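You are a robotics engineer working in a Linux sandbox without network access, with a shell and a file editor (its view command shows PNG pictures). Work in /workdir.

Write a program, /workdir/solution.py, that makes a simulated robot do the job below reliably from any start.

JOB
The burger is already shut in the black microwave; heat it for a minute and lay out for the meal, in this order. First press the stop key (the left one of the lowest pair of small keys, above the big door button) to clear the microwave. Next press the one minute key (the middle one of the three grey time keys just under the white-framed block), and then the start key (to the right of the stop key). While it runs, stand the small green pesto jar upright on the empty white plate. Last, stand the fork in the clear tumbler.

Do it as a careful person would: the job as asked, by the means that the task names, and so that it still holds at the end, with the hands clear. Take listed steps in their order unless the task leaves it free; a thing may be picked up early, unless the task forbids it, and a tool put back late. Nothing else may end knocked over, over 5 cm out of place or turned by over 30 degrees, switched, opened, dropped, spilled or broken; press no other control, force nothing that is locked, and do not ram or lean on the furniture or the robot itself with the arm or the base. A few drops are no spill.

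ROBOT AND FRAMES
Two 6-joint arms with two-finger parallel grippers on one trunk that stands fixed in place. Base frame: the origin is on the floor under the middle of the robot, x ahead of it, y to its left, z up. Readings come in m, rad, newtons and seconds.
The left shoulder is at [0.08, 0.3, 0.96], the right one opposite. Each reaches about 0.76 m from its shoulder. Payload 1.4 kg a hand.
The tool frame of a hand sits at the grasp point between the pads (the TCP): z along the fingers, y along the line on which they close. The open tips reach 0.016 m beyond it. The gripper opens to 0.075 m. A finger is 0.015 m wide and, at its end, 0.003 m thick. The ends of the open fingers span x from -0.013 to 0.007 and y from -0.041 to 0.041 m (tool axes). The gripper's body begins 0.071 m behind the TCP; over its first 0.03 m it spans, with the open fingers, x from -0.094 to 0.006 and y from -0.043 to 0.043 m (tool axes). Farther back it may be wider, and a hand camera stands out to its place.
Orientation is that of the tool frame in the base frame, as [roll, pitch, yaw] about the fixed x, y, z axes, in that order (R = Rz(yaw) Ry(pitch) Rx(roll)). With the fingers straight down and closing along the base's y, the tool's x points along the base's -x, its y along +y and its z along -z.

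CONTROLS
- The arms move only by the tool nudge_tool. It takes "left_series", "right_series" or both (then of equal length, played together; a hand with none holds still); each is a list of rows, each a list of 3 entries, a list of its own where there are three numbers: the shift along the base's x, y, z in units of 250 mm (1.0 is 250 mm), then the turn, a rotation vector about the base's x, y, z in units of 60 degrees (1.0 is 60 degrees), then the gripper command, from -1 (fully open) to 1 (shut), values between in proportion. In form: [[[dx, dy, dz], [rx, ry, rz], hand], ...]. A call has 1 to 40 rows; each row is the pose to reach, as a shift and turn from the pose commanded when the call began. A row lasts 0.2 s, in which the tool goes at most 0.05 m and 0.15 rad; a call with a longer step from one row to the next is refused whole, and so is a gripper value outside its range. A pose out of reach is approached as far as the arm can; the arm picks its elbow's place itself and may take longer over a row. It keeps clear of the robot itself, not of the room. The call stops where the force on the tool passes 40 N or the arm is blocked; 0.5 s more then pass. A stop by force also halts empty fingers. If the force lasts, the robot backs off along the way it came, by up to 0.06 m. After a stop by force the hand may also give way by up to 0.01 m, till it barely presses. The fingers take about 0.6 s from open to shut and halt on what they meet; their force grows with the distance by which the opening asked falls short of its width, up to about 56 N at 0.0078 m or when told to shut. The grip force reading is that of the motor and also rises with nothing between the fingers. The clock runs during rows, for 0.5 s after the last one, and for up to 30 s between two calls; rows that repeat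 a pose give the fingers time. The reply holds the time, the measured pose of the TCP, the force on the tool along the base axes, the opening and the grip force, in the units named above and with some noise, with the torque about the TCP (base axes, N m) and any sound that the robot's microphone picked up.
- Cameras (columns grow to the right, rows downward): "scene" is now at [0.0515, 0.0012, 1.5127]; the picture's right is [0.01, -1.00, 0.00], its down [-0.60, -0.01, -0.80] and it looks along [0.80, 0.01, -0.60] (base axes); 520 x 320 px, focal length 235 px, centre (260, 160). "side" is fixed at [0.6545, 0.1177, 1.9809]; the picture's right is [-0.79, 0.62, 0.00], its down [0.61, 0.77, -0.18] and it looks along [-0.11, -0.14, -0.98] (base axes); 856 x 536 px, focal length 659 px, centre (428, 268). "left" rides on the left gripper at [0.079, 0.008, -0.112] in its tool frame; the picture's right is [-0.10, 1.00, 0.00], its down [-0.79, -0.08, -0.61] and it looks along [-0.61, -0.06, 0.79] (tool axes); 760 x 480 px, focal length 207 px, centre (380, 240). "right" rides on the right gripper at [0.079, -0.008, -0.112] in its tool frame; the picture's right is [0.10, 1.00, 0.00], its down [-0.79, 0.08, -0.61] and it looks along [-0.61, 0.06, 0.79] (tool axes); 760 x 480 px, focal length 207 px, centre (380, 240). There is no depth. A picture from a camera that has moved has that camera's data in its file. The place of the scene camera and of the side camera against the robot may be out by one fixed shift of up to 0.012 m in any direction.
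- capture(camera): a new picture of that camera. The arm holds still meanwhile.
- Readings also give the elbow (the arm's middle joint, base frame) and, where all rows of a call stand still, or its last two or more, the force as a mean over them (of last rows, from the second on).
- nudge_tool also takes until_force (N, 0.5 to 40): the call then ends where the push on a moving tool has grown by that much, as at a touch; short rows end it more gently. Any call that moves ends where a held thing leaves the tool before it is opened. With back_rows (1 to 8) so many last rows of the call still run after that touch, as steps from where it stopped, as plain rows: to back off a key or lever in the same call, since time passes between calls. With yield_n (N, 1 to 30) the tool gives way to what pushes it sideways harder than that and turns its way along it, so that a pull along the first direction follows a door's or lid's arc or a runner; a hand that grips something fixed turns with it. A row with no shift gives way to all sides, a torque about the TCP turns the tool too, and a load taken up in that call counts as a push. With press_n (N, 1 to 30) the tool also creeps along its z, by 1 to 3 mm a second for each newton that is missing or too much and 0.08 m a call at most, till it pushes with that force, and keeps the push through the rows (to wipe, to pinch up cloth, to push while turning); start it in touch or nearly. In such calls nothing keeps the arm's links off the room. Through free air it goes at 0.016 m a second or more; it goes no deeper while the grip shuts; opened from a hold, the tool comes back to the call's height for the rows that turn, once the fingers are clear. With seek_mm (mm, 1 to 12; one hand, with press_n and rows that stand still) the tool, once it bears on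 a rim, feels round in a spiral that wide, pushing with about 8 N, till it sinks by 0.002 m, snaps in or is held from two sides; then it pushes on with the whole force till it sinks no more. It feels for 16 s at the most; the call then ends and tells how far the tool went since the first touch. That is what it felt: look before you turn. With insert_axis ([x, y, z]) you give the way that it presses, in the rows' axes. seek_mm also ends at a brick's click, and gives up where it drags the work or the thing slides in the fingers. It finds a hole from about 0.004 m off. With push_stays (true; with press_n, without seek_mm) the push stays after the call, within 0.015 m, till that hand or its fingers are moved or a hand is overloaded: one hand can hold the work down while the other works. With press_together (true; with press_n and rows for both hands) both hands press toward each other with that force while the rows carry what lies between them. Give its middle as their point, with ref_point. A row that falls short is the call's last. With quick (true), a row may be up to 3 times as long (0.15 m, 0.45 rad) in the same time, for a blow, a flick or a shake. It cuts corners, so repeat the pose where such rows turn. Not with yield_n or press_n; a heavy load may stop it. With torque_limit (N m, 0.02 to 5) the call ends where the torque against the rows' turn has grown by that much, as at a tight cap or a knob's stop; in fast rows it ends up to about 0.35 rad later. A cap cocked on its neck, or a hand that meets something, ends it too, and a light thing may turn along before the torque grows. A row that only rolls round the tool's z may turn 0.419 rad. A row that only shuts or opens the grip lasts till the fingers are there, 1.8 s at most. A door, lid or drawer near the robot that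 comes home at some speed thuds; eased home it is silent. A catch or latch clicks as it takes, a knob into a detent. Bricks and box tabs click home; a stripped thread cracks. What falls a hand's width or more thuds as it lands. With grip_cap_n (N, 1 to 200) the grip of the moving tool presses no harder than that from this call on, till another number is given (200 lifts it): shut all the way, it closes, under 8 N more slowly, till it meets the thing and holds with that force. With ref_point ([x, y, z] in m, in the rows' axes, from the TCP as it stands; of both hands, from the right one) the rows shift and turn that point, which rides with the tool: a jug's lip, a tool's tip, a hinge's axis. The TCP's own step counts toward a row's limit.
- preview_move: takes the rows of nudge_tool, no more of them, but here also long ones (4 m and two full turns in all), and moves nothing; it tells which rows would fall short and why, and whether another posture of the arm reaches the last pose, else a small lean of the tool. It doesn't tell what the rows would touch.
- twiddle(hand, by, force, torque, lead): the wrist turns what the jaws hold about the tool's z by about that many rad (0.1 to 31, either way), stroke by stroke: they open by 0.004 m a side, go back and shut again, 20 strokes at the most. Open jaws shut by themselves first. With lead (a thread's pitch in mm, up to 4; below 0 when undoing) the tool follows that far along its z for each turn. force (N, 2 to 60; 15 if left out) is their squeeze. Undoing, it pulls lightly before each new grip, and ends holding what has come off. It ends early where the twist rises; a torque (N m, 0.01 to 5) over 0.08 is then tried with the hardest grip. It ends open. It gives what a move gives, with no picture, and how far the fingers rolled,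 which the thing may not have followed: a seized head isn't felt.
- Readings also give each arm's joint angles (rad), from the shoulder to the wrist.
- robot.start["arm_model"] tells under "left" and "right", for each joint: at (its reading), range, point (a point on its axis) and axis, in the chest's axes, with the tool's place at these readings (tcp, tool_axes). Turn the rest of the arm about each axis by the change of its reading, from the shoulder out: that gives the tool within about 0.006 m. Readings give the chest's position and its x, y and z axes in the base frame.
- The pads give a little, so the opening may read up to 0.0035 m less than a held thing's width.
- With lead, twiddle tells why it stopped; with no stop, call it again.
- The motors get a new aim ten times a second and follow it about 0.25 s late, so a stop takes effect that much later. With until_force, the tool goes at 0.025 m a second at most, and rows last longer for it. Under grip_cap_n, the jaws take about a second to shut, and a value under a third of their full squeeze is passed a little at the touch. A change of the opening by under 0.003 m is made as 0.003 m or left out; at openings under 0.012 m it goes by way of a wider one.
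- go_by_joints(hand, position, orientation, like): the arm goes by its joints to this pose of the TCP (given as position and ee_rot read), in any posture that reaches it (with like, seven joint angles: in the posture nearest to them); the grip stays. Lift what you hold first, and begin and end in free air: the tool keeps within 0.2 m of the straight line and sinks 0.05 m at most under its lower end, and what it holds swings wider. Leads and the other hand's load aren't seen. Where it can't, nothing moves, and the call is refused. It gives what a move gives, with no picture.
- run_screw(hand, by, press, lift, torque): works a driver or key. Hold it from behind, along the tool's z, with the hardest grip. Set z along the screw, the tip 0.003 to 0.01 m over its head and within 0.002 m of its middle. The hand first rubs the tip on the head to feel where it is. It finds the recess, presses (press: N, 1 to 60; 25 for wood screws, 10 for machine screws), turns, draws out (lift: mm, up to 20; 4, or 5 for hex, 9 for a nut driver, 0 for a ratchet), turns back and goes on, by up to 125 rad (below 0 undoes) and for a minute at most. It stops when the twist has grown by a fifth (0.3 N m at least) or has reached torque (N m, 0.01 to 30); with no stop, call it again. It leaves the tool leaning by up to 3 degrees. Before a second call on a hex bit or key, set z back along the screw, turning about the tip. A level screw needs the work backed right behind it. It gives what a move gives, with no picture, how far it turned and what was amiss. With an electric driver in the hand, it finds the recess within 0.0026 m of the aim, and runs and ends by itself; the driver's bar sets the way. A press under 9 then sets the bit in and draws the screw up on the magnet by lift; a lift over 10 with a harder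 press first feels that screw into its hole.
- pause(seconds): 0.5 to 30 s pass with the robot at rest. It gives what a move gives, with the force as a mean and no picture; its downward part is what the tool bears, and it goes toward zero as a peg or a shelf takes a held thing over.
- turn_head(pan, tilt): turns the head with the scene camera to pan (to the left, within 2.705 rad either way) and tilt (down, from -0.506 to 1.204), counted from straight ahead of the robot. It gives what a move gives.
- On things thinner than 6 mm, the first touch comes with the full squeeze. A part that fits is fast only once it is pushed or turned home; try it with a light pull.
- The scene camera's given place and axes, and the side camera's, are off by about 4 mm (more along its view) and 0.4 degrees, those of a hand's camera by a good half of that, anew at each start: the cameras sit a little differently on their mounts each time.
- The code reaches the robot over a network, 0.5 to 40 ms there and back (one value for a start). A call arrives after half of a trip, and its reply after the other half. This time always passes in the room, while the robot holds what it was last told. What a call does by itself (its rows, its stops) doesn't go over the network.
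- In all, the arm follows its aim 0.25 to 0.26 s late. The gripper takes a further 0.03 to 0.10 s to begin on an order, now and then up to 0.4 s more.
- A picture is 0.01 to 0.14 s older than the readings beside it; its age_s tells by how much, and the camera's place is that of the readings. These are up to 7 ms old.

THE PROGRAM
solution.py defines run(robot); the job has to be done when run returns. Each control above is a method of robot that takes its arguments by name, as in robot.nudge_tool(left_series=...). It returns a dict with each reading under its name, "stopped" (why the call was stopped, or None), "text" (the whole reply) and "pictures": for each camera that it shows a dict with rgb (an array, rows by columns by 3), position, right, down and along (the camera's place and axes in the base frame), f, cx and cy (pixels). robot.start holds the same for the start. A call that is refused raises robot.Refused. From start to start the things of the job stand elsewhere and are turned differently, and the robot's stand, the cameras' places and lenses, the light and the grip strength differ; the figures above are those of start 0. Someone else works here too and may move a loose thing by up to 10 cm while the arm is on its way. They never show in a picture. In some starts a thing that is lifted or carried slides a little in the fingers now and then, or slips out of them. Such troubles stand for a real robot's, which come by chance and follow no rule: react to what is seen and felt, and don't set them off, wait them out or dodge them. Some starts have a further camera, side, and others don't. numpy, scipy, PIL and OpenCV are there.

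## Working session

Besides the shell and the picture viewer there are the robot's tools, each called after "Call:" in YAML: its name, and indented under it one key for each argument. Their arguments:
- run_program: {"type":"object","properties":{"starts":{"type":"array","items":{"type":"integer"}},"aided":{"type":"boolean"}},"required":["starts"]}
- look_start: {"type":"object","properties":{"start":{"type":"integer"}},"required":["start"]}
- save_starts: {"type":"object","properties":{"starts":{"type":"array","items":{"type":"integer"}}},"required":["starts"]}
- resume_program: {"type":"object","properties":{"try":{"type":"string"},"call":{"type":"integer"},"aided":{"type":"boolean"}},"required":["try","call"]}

Start 0 reads:
clock: 0.0
left_position: [0.3045, 0.2983, 0.8883]
left_ee_rot: [-3.136, -0.003, 3.135]
left_wrist_force: [-0.2, 0.0, -0.7]
left_wrist_torque: [-0.03, 0.0, -0.02]
left_gripper_width: 0.0751
left_grasp_force: 0.0
left_joint angles: [0.003, 0.133, 0.0, 2.056, 0.956, 1.566, -0.003]
left_elbow: [0.1149, 0.3, 1.2221]
right_position: [0.306, -0.3026, 0.8845]
right_ee_rot: [-3.135, 0.004, 3.142]
right_wrist_force: [-0.5, -0.5, -0.2]
right_wrist_torque: [-0.04, -0.03, 0.01]
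right_gripper_width: 0.0751
right_grasp_force: 0.1
right_joint angles: [-0.005, 0.138, 0.0, 2.065, 0.935, 1.578, -0.005]
right_elbow: [0.116, -0.3, 1.221]
chest position: [-0.0002, -0.0, 0.9599]
chest axes: [[1.0, 0.0, 0.0], [0.0, 1.0, 0.0], [0.0, 0.0, 1.0]]
head pan, tilt: [0.012, 0.648]
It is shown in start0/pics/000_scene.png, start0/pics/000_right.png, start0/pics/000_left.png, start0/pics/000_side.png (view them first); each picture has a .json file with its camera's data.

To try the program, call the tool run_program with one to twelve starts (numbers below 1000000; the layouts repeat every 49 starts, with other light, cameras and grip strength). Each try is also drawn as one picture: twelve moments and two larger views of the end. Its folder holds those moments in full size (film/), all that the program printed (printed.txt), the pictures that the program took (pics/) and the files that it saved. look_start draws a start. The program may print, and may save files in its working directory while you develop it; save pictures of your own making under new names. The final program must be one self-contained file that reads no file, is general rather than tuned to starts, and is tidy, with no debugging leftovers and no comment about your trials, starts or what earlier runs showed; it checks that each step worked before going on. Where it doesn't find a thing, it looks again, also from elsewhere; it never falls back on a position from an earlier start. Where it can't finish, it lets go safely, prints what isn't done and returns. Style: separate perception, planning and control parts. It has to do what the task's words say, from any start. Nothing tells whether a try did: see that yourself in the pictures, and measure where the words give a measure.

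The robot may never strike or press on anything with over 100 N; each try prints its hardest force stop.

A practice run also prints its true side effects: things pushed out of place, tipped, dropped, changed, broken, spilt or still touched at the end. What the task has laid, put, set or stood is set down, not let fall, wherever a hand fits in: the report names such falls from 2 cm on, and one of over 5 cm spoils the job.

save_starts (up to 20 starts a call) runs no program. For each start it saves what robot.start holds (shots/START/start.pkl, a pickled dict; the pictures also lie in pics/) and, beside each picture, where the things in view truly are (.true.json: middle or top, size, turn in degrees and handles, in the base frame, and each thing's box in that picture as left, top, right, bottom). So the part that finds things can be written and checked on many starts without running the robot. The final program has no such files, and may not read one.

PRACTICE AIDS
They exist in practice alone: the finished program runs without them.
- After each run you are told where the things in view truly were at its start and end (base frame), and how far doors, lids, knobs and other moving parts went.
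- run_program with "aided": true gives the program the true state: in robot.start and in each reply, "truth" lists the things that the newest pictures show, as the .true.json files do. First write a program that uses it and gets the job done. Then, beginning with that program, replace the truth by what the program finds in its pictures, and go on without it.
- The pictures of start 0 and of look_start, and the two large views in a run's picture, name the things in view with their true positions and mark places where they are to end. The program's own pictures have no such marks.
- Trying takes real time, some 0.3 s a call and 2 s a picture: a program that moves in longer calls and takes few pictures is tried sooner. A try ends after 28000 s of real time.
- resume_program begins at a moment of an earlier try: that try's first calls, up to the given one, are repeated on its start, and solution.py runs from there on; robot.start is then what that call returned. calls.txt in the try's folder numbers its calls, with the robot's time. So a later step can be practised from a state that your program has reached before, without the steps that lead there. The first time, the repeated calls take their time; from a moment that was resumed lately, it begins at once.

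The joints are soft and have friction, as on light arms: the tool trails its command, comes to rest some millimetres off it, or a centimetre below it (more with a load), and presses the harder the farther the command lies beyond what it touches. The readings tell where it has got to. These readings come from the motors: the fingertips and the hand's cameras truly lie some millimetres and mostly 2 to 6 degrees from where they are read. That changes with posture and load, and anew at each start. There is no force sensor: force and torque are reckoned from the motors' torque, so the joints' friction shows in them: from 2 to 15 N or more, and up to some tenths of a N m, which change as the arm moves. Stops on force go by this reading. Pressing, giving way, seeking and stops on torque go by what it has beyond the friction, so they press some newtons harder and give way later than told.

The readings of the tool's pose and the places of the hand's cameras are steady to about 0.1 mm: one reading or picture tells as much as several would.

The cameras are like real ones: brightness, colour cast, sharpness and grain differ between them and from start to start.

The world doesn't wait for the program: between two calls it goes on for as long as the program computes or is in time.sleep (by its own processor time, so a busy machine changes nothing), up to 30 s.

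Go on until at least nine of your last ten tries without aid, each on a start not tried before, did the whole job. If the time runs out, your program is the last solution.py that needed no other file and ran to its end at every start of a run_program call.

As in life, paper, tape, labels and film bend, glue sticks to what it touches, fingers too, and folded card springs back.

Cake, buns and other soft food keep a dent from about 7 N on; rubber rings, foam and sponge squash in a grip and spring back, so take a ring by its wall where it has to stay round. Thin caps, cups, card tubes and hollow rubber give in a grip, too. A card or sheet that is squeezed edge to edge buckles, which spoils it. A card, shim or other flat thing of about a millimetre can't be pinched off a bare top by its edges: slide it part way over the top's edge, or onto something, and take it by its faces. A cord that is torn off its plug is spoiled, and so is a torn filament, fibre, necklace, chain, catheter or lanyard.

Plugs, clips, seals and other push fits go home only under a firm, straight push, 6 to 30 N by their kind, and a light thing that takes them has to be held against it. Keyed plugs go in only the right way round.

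```bash
cd /workdir; ls -laR . | head -50; cat start0/pics/*.json; nproc; free -g; python3 -c "import cv2, scipy, numpy; print(cv2.__version__, scipy.__version__, numpy.__version__)"; pip list 2>/dev/null
```

```text
.:
total 16
drwxr-xr-x  4 agent agent 4096 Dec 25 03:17 .
drwxr-xr-x 22 root  root  4096 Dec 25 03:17 ..
drwxr-xr-x  2 agent agent 4096 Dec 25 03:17 pics
drwxr-xr-x  3 agent agent 4096 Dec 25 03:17 start0

./pics:
total 8
drwxr-xr-x 2 agent agent 4096 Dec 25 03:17 .
drwxr-xr-x 4 agent agent 4096 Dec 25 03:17 ..

./start0:
total 12
drwxr-xr-x 3 agent agent 4096 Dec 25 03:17 .
drwxr-xr-x 4 agent agent 4096 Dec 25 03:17 ..
drwxr-xr-x 2 agent agent 4096 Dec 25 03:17 pics

./start0/pics:
total 1972
drwxr-xr-x 2 agent agent   4096 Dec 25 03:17 .
drwxr-xr-x 3 agent agent   4096 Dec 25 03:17 ..
-rw-r--r-- 1 agent agent    200 Jan  1  1970 000_left.json
-rw-r--r-- 1 agent agent 435414 Jan  1  1970 000_left.png
-rw-r--r-- 1 agent agent    200 Jan  1  1970 000_right.json
-rw-r--r-- 1 agent agent 526869 Jan  1  1970 000_right.png
-rw-r--r-- 1 agent agent    198 Jan  1  1970 000_scene.json
-rw-r--r-- 1 agent agent 288760 Jan  1  1970 000_scene.png
-rw-r--r-- 1 agent agent    197 Jan  1  1970 000_side.json
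-rw-r--r-- 1 agent agent 736638 Jan  1  1970 000_side.png
{"position": [0.2251, 0.3071, 1.0005], "right": [0.1065, 0.9943, -0.0071], "down": [0.7888, -0.0801, 0.6095], "along": [0.6055, -0.0705, -0.7928], "f": 207.3, "cx": 380.0, "cy": 240.0, "age_s": 0.033}{"position": [0.2258, -0.3095, 0.9957], "right": [-0.0961, 0.9953, -0.0081], "down": [0.7852, 0.0809, 0.6139], "along": [0.6117, 0.0526, -0.7894], "f": 207.3, "cx": 380.0, "cy": 240.0, "age_s": 0.047}{"position": [0.0515, 0.0012, 1.5127], "right": [0.0123, -0.9999, 0.0], "down": [-0.6033, -0.0074, -0.7975], "along": [0.7974, 0.0098, -0.6034], "f": 234.6, "cx": 260.0, "cy": 160.0, "age_s": 0.047}{"position": [0.6545, 0.1177, 1.9809], "right": [-0.7865, 0.6176, 0.0], "down": [0.6077, 0.7739, -0.1784], "along": [-0.1102, -0.1403, -0.984], "f": 658.6, "cx": 428.0, "cy": 268.0, "age_s": 0.027}2
               total        used        free      shared  buff/cache   available
Mem:               3           0           3           0           0           3
Swap:              0           0           0
4.12.0 1.16.1 2.3.5
```

View /workdir/start0/pics/000_scene.png

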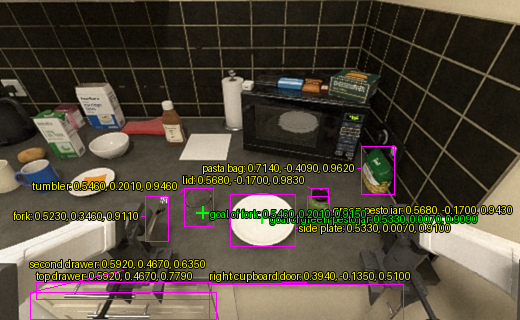

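View /workdir/start0/pics/000_side.png

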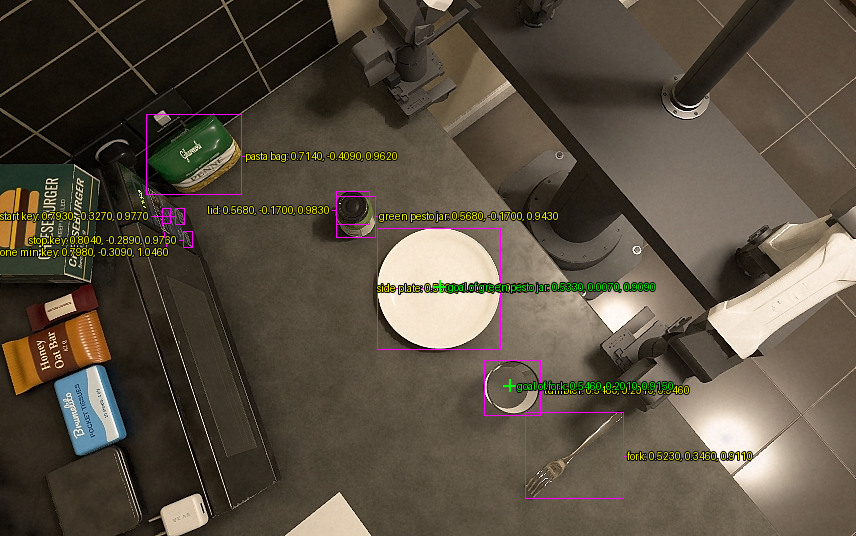

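View /workdir/start0/pics/000_left.png

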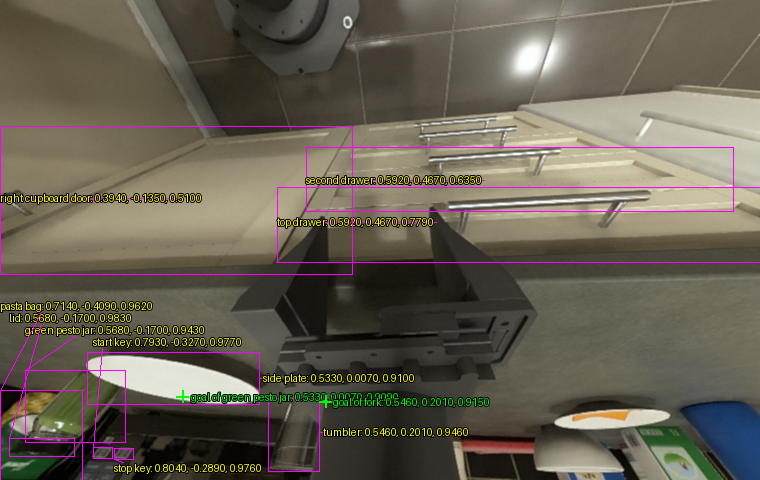

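View /workdir/start0/pics/000_right.png

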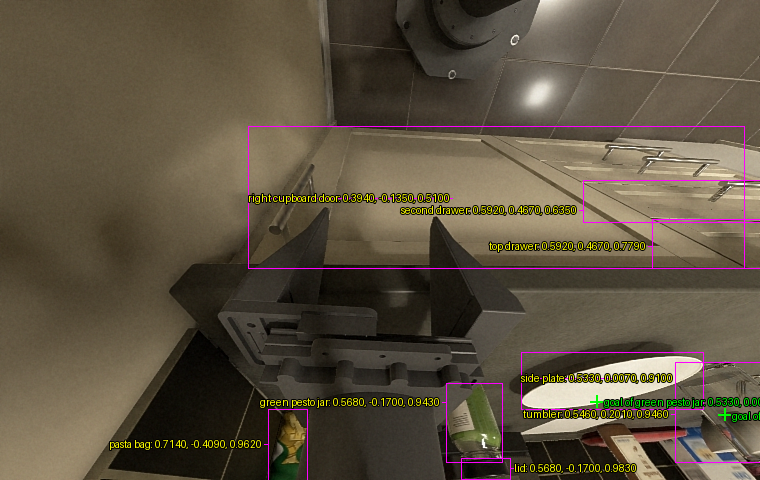

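Call:
save_starts:
  starts: [0,1,2,3,4,5,6,7,8,9,10,11,12,13,14,15,16,17,18,19]

```text
shots/0: start.pkl, pics/000_scene.true.json, pics/000_right.true.json, pics/000_left.true.json, pics/000_side.true.json
shots/1: start.pkl, pics/000_scene.true.json, pics/000_right.true.json, pics/000_left.true.json, pics/000_side.true.json
shots/2: start.pkl, pics/000_scene.true.json, pics/000_right.true.json, pics/000_left.true.json, pics/000_side.true.json
shots/3: start.pkl, pics/000_scene.true.json, pics/000_right.true.json, pics/000_left.true.json, pics/000_side.true.json
shots/4: start.pkl, pics/000_scene.true.json, pics/000_right.true.json, pics/000_left.true.json, pics/000_side.true.json
shots/5: start.pkl, pics/000_scene.true.json, pics/000_right.true.json, pics/000_left.true.json, pics/000_side.true.json
shots/6: start.pkl, pics/000_scene.true.json, pics/000_right.true.json, pics/000_left.true.json, pics/000_side.true.json
shots/7: start.pkl, pics/000_scene.true.json, pics/000_right.true.json, pics/000_left.true.json, pics/000_side.true.json
shots/8: start.pkl, pics/000_scene.true.json, pics/000_right.true.json, pics/000_left.true.json, pics/000_side.true.json
shots/9: start.pkl, pics/000_scene.true.json, pics/000_right.true.json, pics/000_left.true.json, pics/000_side.true.json
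shots/10: start.pkl, pics/000_scene.true.json, pics/000_right.true.json, pics/000_left.true.json, pics/000_side.true.json
shots/11: start.pkl, pics/000_scene.true.json, pics/000_right.true.json, pics/000_left.true.json, pics/000_side.true.json
shots/12: start.pkl, pics/000_scene.true.json, pics/000_right.true.json, pics/000_left.true.json, pics/000_side.true.json
shots/13: start.pkl, pics/000_scene.true.json, pics/000_right.true.json, pics/000_left.true.json, pics/000_side.true.json
shots/14: start.pkl, pics/000_scene.true.json, pics/000_right.true.json, pics/000_left.true.json, pics/000_side.true.json
shots/15: start.pkl, pics/000_scene.true.json, pics/000_right.true.json, pics/000_left.true.json, pics/000_side.true.json
shots/16: start.pkl, pics/000_scene.true.json, pics/000_right.true.json, pics/000_left.true.json, pics/000_side.true.json
shots/17: start.pkl, pics/000_scene.true.json, pics/000_right.true.json, pics/000_left.true.json, pics/000_side.true.json
shots/18: start.pkl, pics/000_scene.true.json, pics/000_right.true.json, pics/000_left.true.json, pics/000_side.true.json
shots/19: start.pkl, pics/000_scene.true.json, pics/000_right.true.json, pics/000_left.true.json, pics/000_side.true.json
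```

```bash
cd /workdir; ls -la shots/0 shots/0/pics; python3 -c "
import pickle
d=pickle.load(open('shots/0/start.pkl','rb'))
for k,v in d.items():
    if k=='pictures':
        for c,p in v.items(): print(c,{a:(b if a!='rgb' else b.shape) for a,b in p.items()})
    else: print(k,':',v)
"; for f in shots/0/pics/*.true.json; do echo $f; cat $f; echo; done
```

```text
shots/0:
total 3988
drwxr-xr-x  3 agent agent    4096 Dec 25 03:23 .
drwxr-xr-x 22 agent agent    4096 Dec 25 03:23 ..
drwxr-xr-x  2 agent agent    4096 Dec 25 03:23 pics
-rw-r--r--  1 agent agent 4069579 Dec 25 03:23 start.pkl

shots/0/pics:
total 2000
drwxr-xr-x 2 agent agent   4096 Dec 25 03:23 .
drwxr-xr-x 3 agent agent   4096 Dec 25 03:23 ..
-rw-r--r-- 1 agent agent    200 Jan  1  1970 000_left.json
-rw-r--r-- 1 agent agent 429920 Jan  1  1970 000_left.png
-rw-r--r-- 1 agent agent   2288 Jan  1  1970 000_left.true.json
-rw-r--r-- 1 agent agent    200 Jan  1  1970 000_right.json
-rw-r--r-- 1 agent agent 543537 Jan  1  1970 000_right.png
-rw-r--r-- 1 agent agent   2241 Jan  1  1970 000_right.true.json
-rw-r--r-- 1 agent agent    198 Jan  1  1970 000_scene.json
-rw-r--r-- 1 agent agent 283319 Jan  1  1970 000_scene.png
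-rw-r--r-- 1 agent agent   2268 Jan  1  1970 000_scene.true.json
-rw-r--r-- 1 agent agent    197 Jan  1  1970 000_side.json
-rw-r--r-- 1 agent agent 742219 Jan  1  1970 000_side.png
-rw-r--r-- 1 agent agent   2270 Jan  1  1970 000_side.true.json
stopped : None
text : clock: 0.0
left_position: [0.3045, 0.2983, 0.8883]
left_ee_rot: [-3.136, -0.003, 3.135]
left_wrist_force: [-0.2, 0.0, -0.7]
left_wrist_torque: [-0.03, 0.0, -0.02]
left_gripper_width: 0.0751
left_grasp_force: 0.0
left_joint angles: [0.003, 0.133, 0.0, 2.056, 0.956, 1.566, -0.003]
left_elbow: [0.1149, 0.3, 1.2221]
right_position: [0.306, -0.3026, 0.8845]
right_ee_rot: [-3.135, 0.004, 3.142]
right_wrist_force: [-0.5, -0.5, -0.2]
right_wrist_torque: [-0.04, -0.03, 0.01]
right_gripper_width: 0.0751
right_grasp_force: 0.1
right_joint angles: [-0.005, 0.138, 0.0, 2.065, 0.935, 1.578, -0.005]
right_elbow: [0.116, -0.3, 1.221]
chest position: [-0.0002, -0.0, 0.9599]
chest axes: [[1.0, 0.0, 0.0], [0.0, 1.0, 0.0], [0.0, 0.0, 1.0]]
head pan, tilt: [0.012, 0.648]
clock : 0.0
left_position : [0.3045, 0.2983, 0.8883]
left_ee_rot : [-3.136, -0.003, 3.135]
left_wrist_force : [-0.2, 0.0, -0.7]
left_wrist_torque : [-0.03, 0.0, -0.02]
left_gripper_width : 0.0751
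left_grasp_force : 0.0
left_joint angles : [0.003, 0.133, 0.0, 2.056, 0.956, 1.566, -0.003]
left_elbow : [0.1149, 0.3, 1.2221]
right_position : [0.306, -0.3026, 0.8845]
right_ee_rot : [-3.135, 0.004, 3.142]
right_wrist_force : [-0.5, -0.5, -0.2]
right_wrist_torque : [-0.04, -0.03, 0.01]
right_gripper_width : 0.0751
right_grasp_force : 0.1
right_joint angles : [-0.005, 0.138, 0.0, 2.065, 0.935, 1.578, -0.005]
right_elbow : [0.116, -0.3, 1.221]
chest position : [-0.0002, -0.0, 0.9599]
chest axes : [[1.0, 0.0, 0.0], [0.0, 1.0, 0.0], [0.0, 0.0, 1.0]]
head pan, tilt : [0.012, 0.648]
scene {'position': array([5.1500e-02, 1.2000e-03, 1.5127e+00]), 'right': array([ 0.0123, -0.9999,  0.    ]), 'down': array([-0.6033, -0.0074, -0.7975]), 'along': array([ 0.7974,  0.0098, -0.6034]), 'f': 234.6, 'cx': 260.0, 'cy': 160.0, 'age_s': 0.047, 'rgb': (320, 520, 3)}
right {'position': array([ 0.2258, -0.3095,  0.9957]), 'right': array([-0.0961,  0.9953, -0.0081]), 'down': array([0.7852, 0.0809, 0.6139]), 'along': array([ 0.6117,  0.0526, -0.7894]), 'f': 207.3, 'cx': 380.0, 'cy': 240.0, 'age_s': 0.047, 'rgb': (480, 760, 3)}
left {'position': array([0.2251, 0.3071, 1.0005]), 'right': array([ 0.1065,  0.9943, -0.0071]), 'down': array([ 0.7888, -0.0801,  0.6095]), 'along': array([ 0.6055, -0.0705, -0.7928]), 'f': 207.3, 'cx': 380.0, 'cy': 240.0, 'age_s': 0.033, 'rgb': (480, 760, 3)}
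side {'position': array([0.6545, 0.1177, 1.9809]), 'right': array([-0.7865,  0.6176,  0.    ]), 'down': array([ 0.6077,  0.7739, -0.1784]), 'along': array([-0.1102, -0.1403, -0.984 ]), 'f': 658.6, 'cx': 428.0, 'cy': 268.0, 'age_s': 0.027, 'rgb': (536, 856, 3)}
arm_model : {'left': {'at': [0.00419, 0.13299, 0.0, 2.0567, 0.95609, 1.56539, -0.00349], 'range': [[-2.58309, 3.01942], [-1.53589, 2.05949], [0.0, 0.0], [0.03491, 3.05433], [-1.53589, 1.53589], [0.03491, 3.10669], [-2.05949, 2.05949]], 'point': [[0.06, 0.3, -0.0409], [0.08, 0.2999, 0.0], [0.08, 0.2999, 0.0], [0.115, 0.2997, 0.2617], [0.3494, 0.2987, 0.1684], [0.3886, 0.2986, 0.0943], [0.3489, 0.2986, 0.0591]], 'axis': [[0.0, 0.0, -1.0], [0.0042, 1.0, 0.0], [0.0, 0.0, 0.0], [0.0042, 1.0, 0.0], [0.0042, 1.0, 0.0], [1.0, -0.0042, -0.0042], [0.0042, 0.0054, 1.0]], 'slides': [False, False, False, False, False, False, False], 'tcp': [0.3044, 0.2982, -0.0717], 'tool_axes': [[-1.0, 0.0077, 0.0042], [0.0077, 1.0, -0.0055], [-0.0042, -0.0054, -1.0]]}, 'right': {'at': [-0.00489, 0.13806, 0.0, 2.0656, 0.9348, 1.57743, -0.00471], 'range': [[-2.58309, 3.01942], [-1.53589, 2.05949], [0.0, 0.0], [0.03491, 3.05433], [-1.53589, 1.53589], [0.03491, 3.10669], [-2.05949, 2.05949]], 'point': [[0.06, -0.3, -0.0409], [0.08, -0.3001, 0.0], [0.08, -0.3001, 0.0], [0.1163, -0.3003, 0.2615], [0.3494, -0.3014, 0.165], [0.3891, -0.3016, 0.0911], [0.3497, -0.3016, 0.0557]], 'axis': [[0.0, 0.0, 1.0], [0.0049, 1.0, 0.0], [0.0, 0.0, 0.0], [0.0049, 1.0, 0.0], [0.0049, 1.0, 0.0], [-1.0, 0.0049, -0.0031], [0.0031, -0.0066, -1.0]], 'slides': [False, False, False, False, False, False, False], 'tcp': [0.3061, -0.3025, -0.0755], 'tool_axes': [[-1.0, 0.0003, -0.0031], [0.0003, 1.0, -0.0066], [0.0031, -0.0066, -1.0]]}}
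shots/0/pics/000_left.true.json
{"time_s": 0.0, "things": [{"name": "stop key", "centre": [0.804, -0.289, 0.976], "handles": [[0.802, -0.289, 0.976]], "moves": "slides", "axis": [0.96, -0.28, 0.0], "now": -0.0, "shut_open": [0.0, 0.001], "box": [114, 448, 133, 459]}, {"name": "one min key", "centre": [0.798, -0.309, 1.046], "handles": [[0.796, -0.308, 1.046]], "moves": "slides", "axis": [0.96, -0.28, 0.0], "now": -0.0, "shut_open": [0.0, 0.001]}, {"name": "start key", "centre": [0.793, -0.327, 0.977], "handles": [[0.791, -0.327, 0.977]], "moves": "slides", "axis": [0.96, -0.28, 0.0], "now": -0.0, "shut_open": [0.0, 0.001], "box": [93, 447, 112, 458]}, {"name": "green pesto jar", "centre": [0.568, -0.17, 0.943], "size": [0.06, 0.06, 0.086], "yaw": 44.0, "tilt": 0, "foot_top_z": [0.9, 0.986], "box": [25, 370, 125, 442]}, {"name": "side plate", "centre": [0.533, 0.007, 0.91], "size": [0.2, 0.197, 0.02], "yaw": 175.0, "tilt": 0, "foot_top_z": [0.9, 0.92], "box": [87, 352, 259, 404]}, {"name": "fork", "centre": [0.523, 0.346, 0.911], "size": [0.195, 0.025, 0.022], "yaw": 0.0, "tilt": 0, "foot_top_z": [0.9, 0.922], "handles": [[0.496, 0.346, 0.907]]}, {"name": "tumbler", "centre": [0.546, 0.201, 0.946], "size": [0.08, 0.078, 0.092], "yaw": -136.0, "tilt": 0, "foot_top_z": [0.9, 0.992], "box": [268, 399, 319, 471]}, {"name": "lid", "centre": [0.568, -0.17, 0.983], "size": [0.051, 0.051, 0.013], "yaw": 44.0, "tilt": 0, "foot_top_z": [0.976, 0.989], "box": [9, 438, 74, 456]}, {"name": "top drawer", "centre": [0.592, 0.467, 0.779], "handles": [[0.347, 0.467, 0.797]], "moves": "slides", "axis": [-1.0, 0.0, 0.0], "now": 0.0, "shut_open": [0.0, 0.475], "box": [277, 187, 760, 262]}, {"name": "right cupboard door", "centre": [0.394, -0.135, 0.51], "handles": [[0.347, -0.397, 0.747]], "moves":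 "turns", "axis": [0.0, 0.0, -1.0], "pivot": [0.385, 0.165, 0.509], "now": 0.0, "shut_open": [0.0, 108.0], "box": [0, 126, 352, 274]}, {"name": "second drawer", "centre": [0.592, 0.467, 0.635], "handles": [[0.347, 0.467, 0.653]], "moves": "slides", "axis": [-1.0, 0.0, 0.0], "now": 0.0, "shut_open": [0.0, 0.475], "box": [306, 147, 733, 211]}, {"name": "pasta bag", "centre": [0.714, -0.409, 0.962], "size": [0.125, 0.068, 0.125], "yaw": -180.0, "tilt": 0, "foot_top_z": [0.9, 1.025], "box": [0, 390, 82, 480]}]}
shots/0/pics/000_right.true.json
{"time_s": 0.0, "things": [{"name": "stop key", "centre": [0.804, -0.289, 0.976], "handles": [[0.802, -0.289, 0.976]], "moves": "slides", "axis": [0.96, -0.28, 0.0], "now": -0.0, "shut_open": [0.0, 0.001]}, {"name": "one min key", "centre": [0.798, -0.309, 1.046], "handles": [[0.796, -0.308, 1.046]], "moves": "slides", "axis": [0.96, -0.28, 0.0], "now": -0.0, "shut_open": [0.0, 0.001]}, {"name": "start key", "centre": [0.793, -0.327, 0.977], "handles": [[0.791, -0.327, 0.977]], "moves": "slides", "axis": [0.96, -0.28, 0.0], "now": -0.0, "shut_open": [0.0, 0.001]}, {"name": "green pesto jar", "centre": [0.568, -0.17, 0.943], "size": [0.06, 0.06, 0.086], "yaw": 44.0, "tilt": 0, "foot_top_z": [0.9, 0.986], "box": [446, 383, 502, 462]}, {"name": "side plate", "centre": [0.533, 0.007, 0.91], "size": [0.2, 0.197, 0.02], "yaw": 175.0, "tilt": 0, "foot_top_z": [0.9, 0.92], "box": [521, 352, 703, 409]}, {"name": "fork", "centre": [0.523, 0.346, 0.911], "size": [0.195, 0.025, 0.022], "yaw": 0.0, "tilt": 0, "foot_top_z": [0.9, 0.922], "handles": [[0.496, 0.346, 0.907]]}, {"name": "tumbler", "centre": [0.546, 0.201, 0.946], "size": [0.08, 0.078, 0.092], "yaw": -136.0, "tilt": 0, "foot_top_z": [0.9, 0.992], "box": [675, 362, 760, 462]}, {"name": "lid",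 "centre": [0.568, -0.17, 0.983], "size": [0.051, 0.051, 0.013], "yaw": 44.0, "tilt": 0, "foot_top_z": [0.976, 0.989], "box": [461, 458, 510, 479]}, {"name": "top drawer", "centre": [0.592, 0.467, 0.779], "handles": [[0.347, 0.467, 0.797]], "moves": "slides", "axis": [-1.0, 0.0, 0.0], "now": 0.0, "shut_open": [0.0, 0.475], "box": [652, 219, 760, 268]}, {"name": "right cupboard door", "centre": [0.394, -0.135, 0.51], "handles": [[0.347, -0.397, 0.747]], "moves": "turns", "axis": [0.0, 0.0, -1.0], "pivot": [0.385, 0.165, 0.509], "now": 0.0, "shut_open": [0.0, 108.0], "box": [248, 126, 744, 268]}, {"name": "second drawer", "centre": [0.592, 0.467, 0.635], "handles": [[0.347, 0.467, 0.653]], "moves": "slides", "axis": [-1.0, 0.0, 0.0], "now": 0.0, "shut_open": [0.0, 0.475], "box": [583, 180, 760, 222]}, {"name": "pasta bag", "centre": [0.714, -0.409, 0.962], "size": [0.125, 0.068, 0.125], "yaw": -180.0, "tilt": 0, "foot_top_z": [0.9, 1.025], "box": [268, 409, 307, 480]}]}
shots/0/pics/000_scene.true.json
{"time_s": 0.0, "things": [{"name": "stop key", "centre": [0.804, -0.289, 0.976], "handles": [[0.802, -0.289, 0.976]], "moves": "slides", "axis": [0.96, -0.28, 0.0], "now": -0.0, "shut_open": [0.0, 0.001]}, {"name": "one min key", "centre": [0.798, -0.309, 1.046], "handles": [[0.796, -0.308, 1.046]], "moves": "slides", "axis": [0.96, -0.28, 0.0], "now": -0.0, "shut_open": [0.0, 0.001]}, {"name": "start key", "centre": [0.793, -0.327, 0.977], "handles": [[0.791, -0.327, 0.977]], "moves": "slides", "axis": [0.96, -0.28, 0.0], "now": -0.0, "shut_open": [0.0, 0.001]}, {"name": "green pesto jar", "centre": [0.568, -0.17, 0.943], "size": [0.06, 0.06, 0.086], "yaw": 44.0, "tilt": 0, "foot_top_z": [0.9, 0.986], "box": [307, 196, 329, 219]}, {"name": "side plate", "centre": [0.533, 0.007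, 0.91], "size": [0.2, 0.197, 0.02], "yaw": 175.0, "tilt": 0, "foot_top_z": [0.9, 0.92], "box": [230, 194, 295, 246]}, {"name": "fork", "centre": [0.523, 0.346, 0.911], "size": [0.195, 0.025, 0.022], "yaw": 0.0, "tilt": 0, "foot_top_z": [0.9, 0.922], "handles": [[0.496, 0.346, 0.907]], "box": [145, 196, 168, 241]}, {"name": "tumbler", "centre": [0.546, 0.201, 0.946], "size": [0.08, 0.078, 0.092], "yaw": -136.0, "tilt": 0, "foot_top_z": [0.9, 0.992], "box": [184, 188, 213, 226]}, {"name": "lid", "centre": [0.568, -0.17, 0.983], "size": [0.051, 0.051, 0.013], "yaw": 44.0, "tilt": 0, "foot_top_z": [0.976, 0.989], "box": [311, 188, 328, 203]}, {"name": "top drawer", "centre": [0.592, 0.467, 0.779], "handles": [[0.347, 0.467, 0.797]], "moves": "slides", "axis": [-1.0, 0.0, 0.0], "now": 0.0, "shut_open": [0.0, 0.475], "box": [36, 282, 211, 299]}, {"name": "right cupboard door", "centre": [0.394, -0.135, 0.51], "handles": [[0.347, -0.397, 0.747]], "moves": "turns", "axis": [0.0, 0.0, -1.0], "pivot": [0.385, 0.165, 0.509], "now": 0.0, "shut_open": [0.0, 108.0], "box": [209, 284, 403, 320]}, {"name": "second drawer", "centre": [0.592, 0.467, 0.635], "handles": [[0.347, 0.467, 0.653]], "moves": "slides", "axis": [-1.0, 0.0, 0.0], "now": 0.0, "shut_open": [0.0, 0.475], "box": [30, 292, 216, 319]}, {"name": "pasta bag", "centre": [0.714, -0.409, 0.962], "size": [0.125, 0.068, 0.125], "yaw": -180.0, "tilt": 0, "foot_top_z": [0.9, 1.025], "box": [361, 146, 394, 194]}]}
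shots/0/pics/000_side.true.json
{"time_s": 0.0, "things": [{"name": "stop key", "centre": [0.804, -0.289, 0.976], "handles": [[0.802, -0.289, 0.976]], "moves": "slides", "axis": [0.96, -0.28, 0.0], "now": -0.0, "shut_open": [0.0, 0.001], "box": [183, 231, 192, 247]}, {"name": "one min key", "centre": [0.798, -0.309, 1.046], "handles": [[0.796, -0.308, 1.046]], "moves": "slides", "axis": [0.96, -0.28, 0.0], "now": -0.0, "shut_open": [0.0, 0.001], "box": [162, 208, 170, 223]}, {"name": "start key", "centre": [0.793, -0.327, 0.977], "handles": [[0.791, -0.327, 0.977]], "moves": "slides", "axis": [0.96, -0.28, 0.0], "now": -0.0, "shut_open": [0.0, 0.001], "box": [175, 208, 184, 224]}, {"name": "green pesto jar", "centre": [0.568, -0.17, 0.943], "size": [0.06, 0.06, 0.086], "yaw": 44.0, "tilt": 0, "foot_top_z": [0.9, 0.986], "box": [336, 196, 375, 237]}, {"name": "side plate", "centre": [0.533, 0.007, 0.91], "size": [0.2, 0.197, 0.02], "yaw": 175.0, "tilt": 0, "foot_top_z": [0.9, 0.92], "box": [377, 228, 500, 349]}, {"name": "fork", "centre": [0.523, 0.346, 0.911], "size": [0.195, 0.025, 0.022], "yaw": 0.0, "tilt": 0, "foot_top_z": [0.9, 0.922], "handles": [[0.496, 0.346, 0.907]], "box": [525, 412, 623, 498]}, {"name": "tumbler", "centre": [0.546, 0.201, 0.946], "size": [0.08, 0.078, 0.092], "yaw": -136.0, "tilt": 0, "foot_top_z": [0.9, 0.992], "box": [484, 360, 540, 415]}, {"name": "lid", "centre": [0.568, -0.17, 0.983], "size": [0.051, 0.051, 0.013], "yaw": 44.0, "tilt": 0, "foot_top_z": [0.976, 0.989], "box": [336, 191, 369, 224]}, {"name": "top drawer", "centre": [0.592, 0.467, 0.779], "handles": [[0.347, 0.467, 0.797]], "moves": "slides", "axis": [-1.0, 0.0, 0.0], "now": 0.0, "shut_open": [0.0, 0.475]}, {"name": "right cupboard door", "centre": [0.394, -0.135, 0.51], "handles":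 [[0.347, -0.397, 0.747]], "moves": "turns", "axis": [0.0, 0.0, -1.0], "pivot": [0.385, 0.165, 0.509], "now": 0.0, "shut_open": [0.0, 108.0]}, {"name": "second drawer", "centre": [0.592, 0.467, 0.635], "handles": [[0.347, 0.467, 0.653]], "moves": "slides", "axis": [-1.0, 0.0, 0.0], "now": 0.0, "shut_open": [0.0, 0.475]}, {"name": "pasta bag", "centre": [0.714, -0.409, 0.962], "size": [0.125, 0.068, 0.125], "yaw": -180.0, "tilt": 0, "foot_top_z": [0.9, 1.025], "box": [146, 114, 241, 194]}]}
```

Call:
save_starts:
  starts: [20,21,22,23,24,25,26,27,28,29,30,31,32,33,34,35,36,37,38,39]

```text
shots/20: start.pkl, pics/000_scene.true.json, pics/000_right.true.json, pics/000_left.true.json, pics/000_side.true.json
shots/21: start.pkl, pics/000_scene.true.json, pics/000_right.true.json, pics/000_left.true.json, pics/000_side.true.json
shots/22: start.pkl, pics/000_scene.true.json, pics/000_right.true.json, pics/000_left.true.json, pics/000_side.true.json
shots/23: start.pkl, pics/000_scene.true.json, pics/000_right.true.json, pics/000_left.true.json, pics/000_side.true.json
shots/24: start.pkl, pics/000_scene.true.json, pics/000_right.true.json, pics/000_left.true.json, pics/000_side.true.json
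shots/25: start.pkl, pics/000_scene.true.json, pics/000_right.true.json, pics/000_left.true.json, pics/000_side.true.json
shots/26: start.pkl, pics/000_scene.true.json, pics/000_right.true.json, pics/000_left.true.json, pics/000_side.true.json
shots/27: start.pkl, pics/000_scene.true.json, pics/000_right.true.json, pics/000_left.true.json, pics/000_side.true.json
shots/28: start.pkl, pics/000_scene.true.json, pics/000_right.true.json, pics/000_left.true.json, pics/000_side.true.json
shots/29: start.pkl, pics/000_scene.true.json, pics/000_right.true.json, pics/000_left.true.json, pics/000_side.true.json
shots/30: start.pkl, pics/000_scene.true.json, pics/000_right.true.json, pics/000_left.true.json, pics/000_side.true.json
shots/31: start.pkl, pics/000_scene.true.json, pics/000_right.true.json, pics/000_left.true.json, pics/000_side.true.json
shots/32: start.pkl, pics/000_scene.true.json, pics/000_right.true.json, pics/000_left.true.json, pics/000_side.true.json
shots/33: start.pkl, pics/000_scene.true.json, pics/000_right.true.json, pics/000_left.true.json, pics/000_side.true.json
shots/34: start.pkl, pics/000_scene.true.json, pics/000_right.true.json, pics/000_left.true.json, pics/000_side.true.json
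shots/35: start.pkl, pics/000_scene.true.json, pics/000_right.true.json, pics/000_left.true.json, pics/000_side.true.json
shots/36: start.pkl, pics/000_scene.true.json, pics/000_right.true.json, pics/000_left.true.json, pics/000_side.true.json
shots/37: start.pkl, pics/000_scene.true.json, pics/000_right.true.json, pics/000_left.true.json, pics/000_side.true.json
shots/38: start.pkl, pics/000_scene.true.json, pics/000_right.true.json, pics/000_left.true.json, pics/000_side.true.json
shots/39: start.pkl, pics/000_scene.true.json, pics/000_right.true.json, pics/000_left.true.json, pics/000_side.true.json
```

Call:
save_starts:
  starts: [40,41,42,43,44,45,46,47,48,49,50,51,52,53,54,55,56,57,58,59]

```text
shots/40: start.pkl, pics/000_scene.true.json, pics/000_right.true.json, pics/000_left.true.json, pics/000_side.true.json
shots/41: start.pkl, pics/000_scene.true.json, pics/000_right.true.json, pics/000_left.true.json, pics/000_side.true.json
shots/42: start.pkl, pics/000_scene.true.json, pics/000_right.true.json, pics/000_left.true.json, pics/000_side.true.json
shots/43: start.pkl, pics/000_scene.true.json, pics/000_right.true.json, pics/000_left.true.json, pics/000_side.true.json
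shots/44: start.pkl, pics/000_scene.true.json, pics/000_right.true.json, pics/000_left.true.json, pics/000_side.true.json
shots/45: start.pkl, pics/000_scene.true.json, pics/000_right.true.json, pics/000_left.true.json, pics/000_side.true.json
shots/46: start.pkl, pics/000_scene.true.json, pics/000_right.true.json, pics/000_left.true.json, pics/000_side.true.json
shots/47: start.pkl, pics/000_scene.true.json, pics/000_right.true.json, pics/000_left.true.json, pics/000_side.true.json
shots/48: start.pkl, pics/000_scene.true.json, pics/000_right.true.json, pics/000_left.true.json, pics/000_side.true.json
shots/49: start.pkl, pics/000_scene.true.json, pics/000_right.true.json, pics/000_left.true.json, pics/000_side.true.json
shots/50: start.pkl, pics/000_scene.true.json, pics/000_right.true.json, pics/000_left.true.json, pics/000_side.true.json
shots/51: start.pkl, pics/000_scene.true.json, pics/000_right.true.json, pics/000_left.true.json, pics/000_side.true.json
shots/52: start.pkl, pics/000_scene.true.json, pics/000_right.true.json, pics/000_left.true.json, pics/000_side.true.json
shots/53: start.pkl, pics/000_scene.true.json, pics/000_right.true.json, pics/000_left.true.json, pics/000_side.true.json
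shots/54: start.pkl, pics/000_scene.true.json, pics/000_right.true.json, pics/000_left.true.json, pics/000_side.true.json
shots/55: start.pkl, pics/000_scene.true.json, pics/000_right.true.json, pics/000_left.true.json, pics/000_side.true.json
shots/56: start.pkl, pics/000_scene.true.json, pics/000_right.true.json, pics/000_left.true.json, pics/000_side.true.json
shots/57: start.pkl, pics/000_scene.true.json, pics/000_right.true.json, pics/000_left.true.json, pics/000_side.true.json
shots/58: start.pkl, pics/000_scene.true.json, pics/000_right.true.json, pics/000_left.true.json, pics/000_side.true.json
shots/59: start.pkl, pics/000_scene.true.json, pics/000_right.true.json, pics/000_left.true.json, pics/000_side.true.json
```

```bash
cd /workdir; cat > tab.py <<'E'
import json,pickle,glob,numpy as np
for s in range(60):
    d=pickle.load(open(f'shots/{s}/start.pkl','rb'))
    t={x['name']:x for x in json.load(open(f'shots/{s}/pics/000_scene.true.json'))['things']}
    f=lambda n:'%.3f %6.3f'%tuple(t[n]['centre'][:2]) if n in t else 'none'
    k=t['stop key']
    others=[n for n in t if n not in ('stop key','one min key','start key','green pesto jar','side plate','fork','tumbler','lid','top drawer','second drawer','right cupboard door','pasta bag')]
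    print(s,'stop',k['centre'],'%.0f'%np.degrees(np.arctan2(k['axis'][1],k['axis'][0])),'| jar',f('green pesto jar'),'| pl',f('side plate'),'| tu',f('tumbler'),'| fk',f('fork'),t['fork']['yaw'],t['fork']['handles'][0][:2],'| pasta',f('pasta bag'),others, 'side' in d['pictures'], d['pictures']['scene']['f'],d['pictures']['left']['f'])
E
python3 tab.py
```

```text
0 stop [0.804, -0.289, 0.976] -16 | jar 0.568 -0.170 | pl 0.533  0.007 | tu 0.546  0.201 | fk 0.523  0.346 0.0 [0.496, 0.346] | pasta 0.714 -0.409 [] True 234.6 207.3
1 stop [0.804, -0.289, 0.976] -16 | jar 0.505 -0.189 | pl 0.490 -0.005 | tu 0.497  0.311 | fk 0.579  0.196 -165.0 [0.605, 0.203] | pasta 0.714 -0.409 [] True 225.3 207.3
2 stop [0.804, -0.289, 0.976] -16 | jar 0.467 -0.176 | pl 0.585  0.017 | tu 0.590  0.210 | fk 0.442  0.192 -19.0 [0.416, 0.201] | pasta 0.714 -0.409 [] True 212.7 207.3
3 stop [0.804, -0.339, 0.976] -16 | jar 0.415 -0.231 | pl 0.461 -0.024 | tu 0.609  0.206 | fk 0.445  0.298 -132.0 [0.463, 0.318] | pasta 0.714 -0.459 [] True 223.9 207.3
4 stop [0.754, -0.289, 0.976] -16 | jar 0.503 -0.165 | pl 0.488  0.024 | tu 0.534  0.310 | fk 0.347  0.259 102.0 [0.353, 0.232] | pasta 0.664 -0.409 ['microwave wall switch', 'ten sec key', 'ready meal key', 'weight up key', 'time of day key', 'pizza key', 'cook power key'] True 234.4 207.3
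5 stop [0.804, -0.289, 0.976] -16 | jar 0.535 -0.206 | pl 0.584  0.013 | tu 0.590  0.240 | fk 0.465  0.367 -30.0 [0.441, 0.381] | pasta 0.714 -0.409 [] True 236.7 207.3
6 stop [0.804, -0.389, 0.976] -16 | jar 0.431 -0.316 | pl 0.493 -0.098 | tu 0.538  0.214 | fk 0.415  0.197 116.0 [0.427, 0.172] | pasta none [] True 201.8 207.3
7 stop [0.804, -0.389, 0.976] -16 | jar 0.560 -0.264 | pl 0.529 -0.100 | tu 0.519  0.111 | fk 0.413  0.224 109.0 [0.422, 0.198] | pasta none [] True 244.8 207.3
8 stop [0.804, -0.289, 0.976] -16 | jar 0.516 -0.209 | pl 0.588  0.017 | tu 0.608  0.206 | fk 0.484  0.286 82.0 [0.48, 0.259] | pasta 0.714 -0.409 [] True 228.0 207.3
9 stop [0.804, -0.289, 0.976] -16 | jar 0.532 -0.276 | pl 0.454  0.018 | tu 0.600  0.264 | fk 0.478  0.294 -74.0 [0.47, 0.32] | pasta 0.714 -0.409 [] True 233.2 207.3
10 stop [0.804, -0.289, 0.976] -16 | jar 0.453 -0.212 | pl 0.507  0.004 | tu 0.592  0.337 | fk 0.397  0.286 -114.0 [0.408, 0.311] | pasta 0.714 -0.409 [] True 242.6 207.3
11 stop [0.804, -0.289, 0.976] -16 | jar 0.496 -0.171 | pl 0.527  0.065 | tu 0.610  0.258 | fk 0.451  0.300 33.0 [0.428, 0.285] | pasta 0.714 -0.409 [] True 256.5 207.3
12 stop [0.804, -0.289, 0.976] -16 | jar 0.589 -0.247 | pl 0.547  0.031 | tu 0.603  0.234 | fk 0.501  0.301 81.0 [0.497, 0.274] | pasta 0.714 -0.409 [] True 212.2 207.3
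13 stop [0.754, -0.339, 0.976] -16 | jar 0.510 -0.339 | pl 0.494 -0.020 | tu 0.535  0.250 | fk 0.357  0.273 -114.0 [0.368, 0.298] | pasta 0.664 -0.459 ['microwave wall switch', 'cook power key', 'ten sec key', 'weight up key', 'hot drink key', 'ready meal key', 'ten min key'] True 238.3 207.3
14 stop [0.804, -0.339, 0.976] -16 | jar 0.524 -0.254 | pl 0.531 -0.042 | tu 0.586  0.267 | fk 0.442  0.207 -117.0 [0.455, 0.231] | pasta 0.714 -0.459 [] True 224.0 207.3
15 stop [0.804, -0.289, 0.976] -16 | jar 0.450 -0.123 | pl 0.583  0.045 | tu 0.590  0.210 | fk 0.543  0.292 -172.0 [0.57, 0.296] | pasta 0.714 -0.409 [] True 209.2 207.3
16 stop [0.754, -0.339, 0.976] -16 | jar 0.363 -0.269 | pl 0.542 -0.049 | tu 0.534  0.206 | fk 0.399  0.193 -80.0 [0.394, 0.22] | pasta 0.664 -0.459 ['microwave wall switch', 'ten sec key', 'cook power key', 'ready meal key', 'weight up key', 'hot drink key', 'ten min key'] True 241.0 207.3
17 stop [0.754, -0.389, 0.976] -16 | jar 0.389 -0.248 | pl 0.414 -0.083 | tu 0.517  0.221 | fk 0.406  0.140 -71.0 [0.397, 0.166] | pasta 0.664 -0.509 ['microwave wall switch', 'cheese slice', 'cheese saucer'] True 215.4 207.3
18 stop [0.804, -0.389, 0.976] -16 | jar 0.599 -0.292 | pl 0.452 -0.055 | tu 0.590  0.110 | fk 0.465  0.192 112.0 [0.475, 0.167] | pasta none [] True 241.6 207.3
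19 stop [0.804, -0.289, 0.976] -16 | jar 0.537 -0.274 | pl 0.594 -0.110 | tu 0.555  0.203 | fk 0.465  0.323 86.0 [0.463, 0.296] | pasta 0.714 -0.409 [] True 241.1 207.3
20 stop [0.754, -0.289, 0.976] -16 | jar 0.388 -0.120 | pl 0.511  0.048 | tu 0.444  0.298 | fk 0.345  0.216 -105.0 [0.352, 0.242] | pasta 0.664 -0.409 ['microwave wall switch', 'ten sec key', 'weight up key', 'ready meal key', 'time of day key', 'cook power key', 'pizza key'] True 194.1 207.3
21 stop [0.754, -0.289, 0.976] -16 | jar 0.463 -0.228 | pl 0.457  0.001 | tu 0.540  0.210 | fk 0.477  0.339 -12.0 [0.45, 0.345] | pasta 0.664 -0.409 ['microwave wall switch', 'ten sec key', 'ready meal key', 'weight up key', 'pizza key', 'time of day key', 'cook power key'] True 226.4 207.3
22 stop [0.804, -0.389, 0.976] -16 | jar 0.475 -0.273 | pl 0.532 -0.083 | tu 0.590  0.110 | fk 0.433  0.118 137.0 [0.453, 0.099] | pasta none [] True 220.7 207.3
23 stop [0.804, -0.289, 0.976] -16 | jar 0.510 -0.206 | pl 0.455  0.039 | tu 0.587  0.326 | fk 0.466  0.225 175.0 [0.493, 0.223] | pasta 0.714 -0.409 [] True 257.1 207.3
24 stop [0.804, -0.339, 0.976] -16 | jar 0.416 -0.208 | pl 0.518 -0.015 | tu 0.590  0.160 | fk 0.409  0.225 104.0 [0.416, 0.198] | pasta 0.714 -0.459 [] True 193.9 207.3Traceback (most recent call last):
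  File "/workdir/tab.py", line 6, in <module>
    k=t['stop key']
      ~^^^^^^^^^^^^
KeyError: 'stop key'
```

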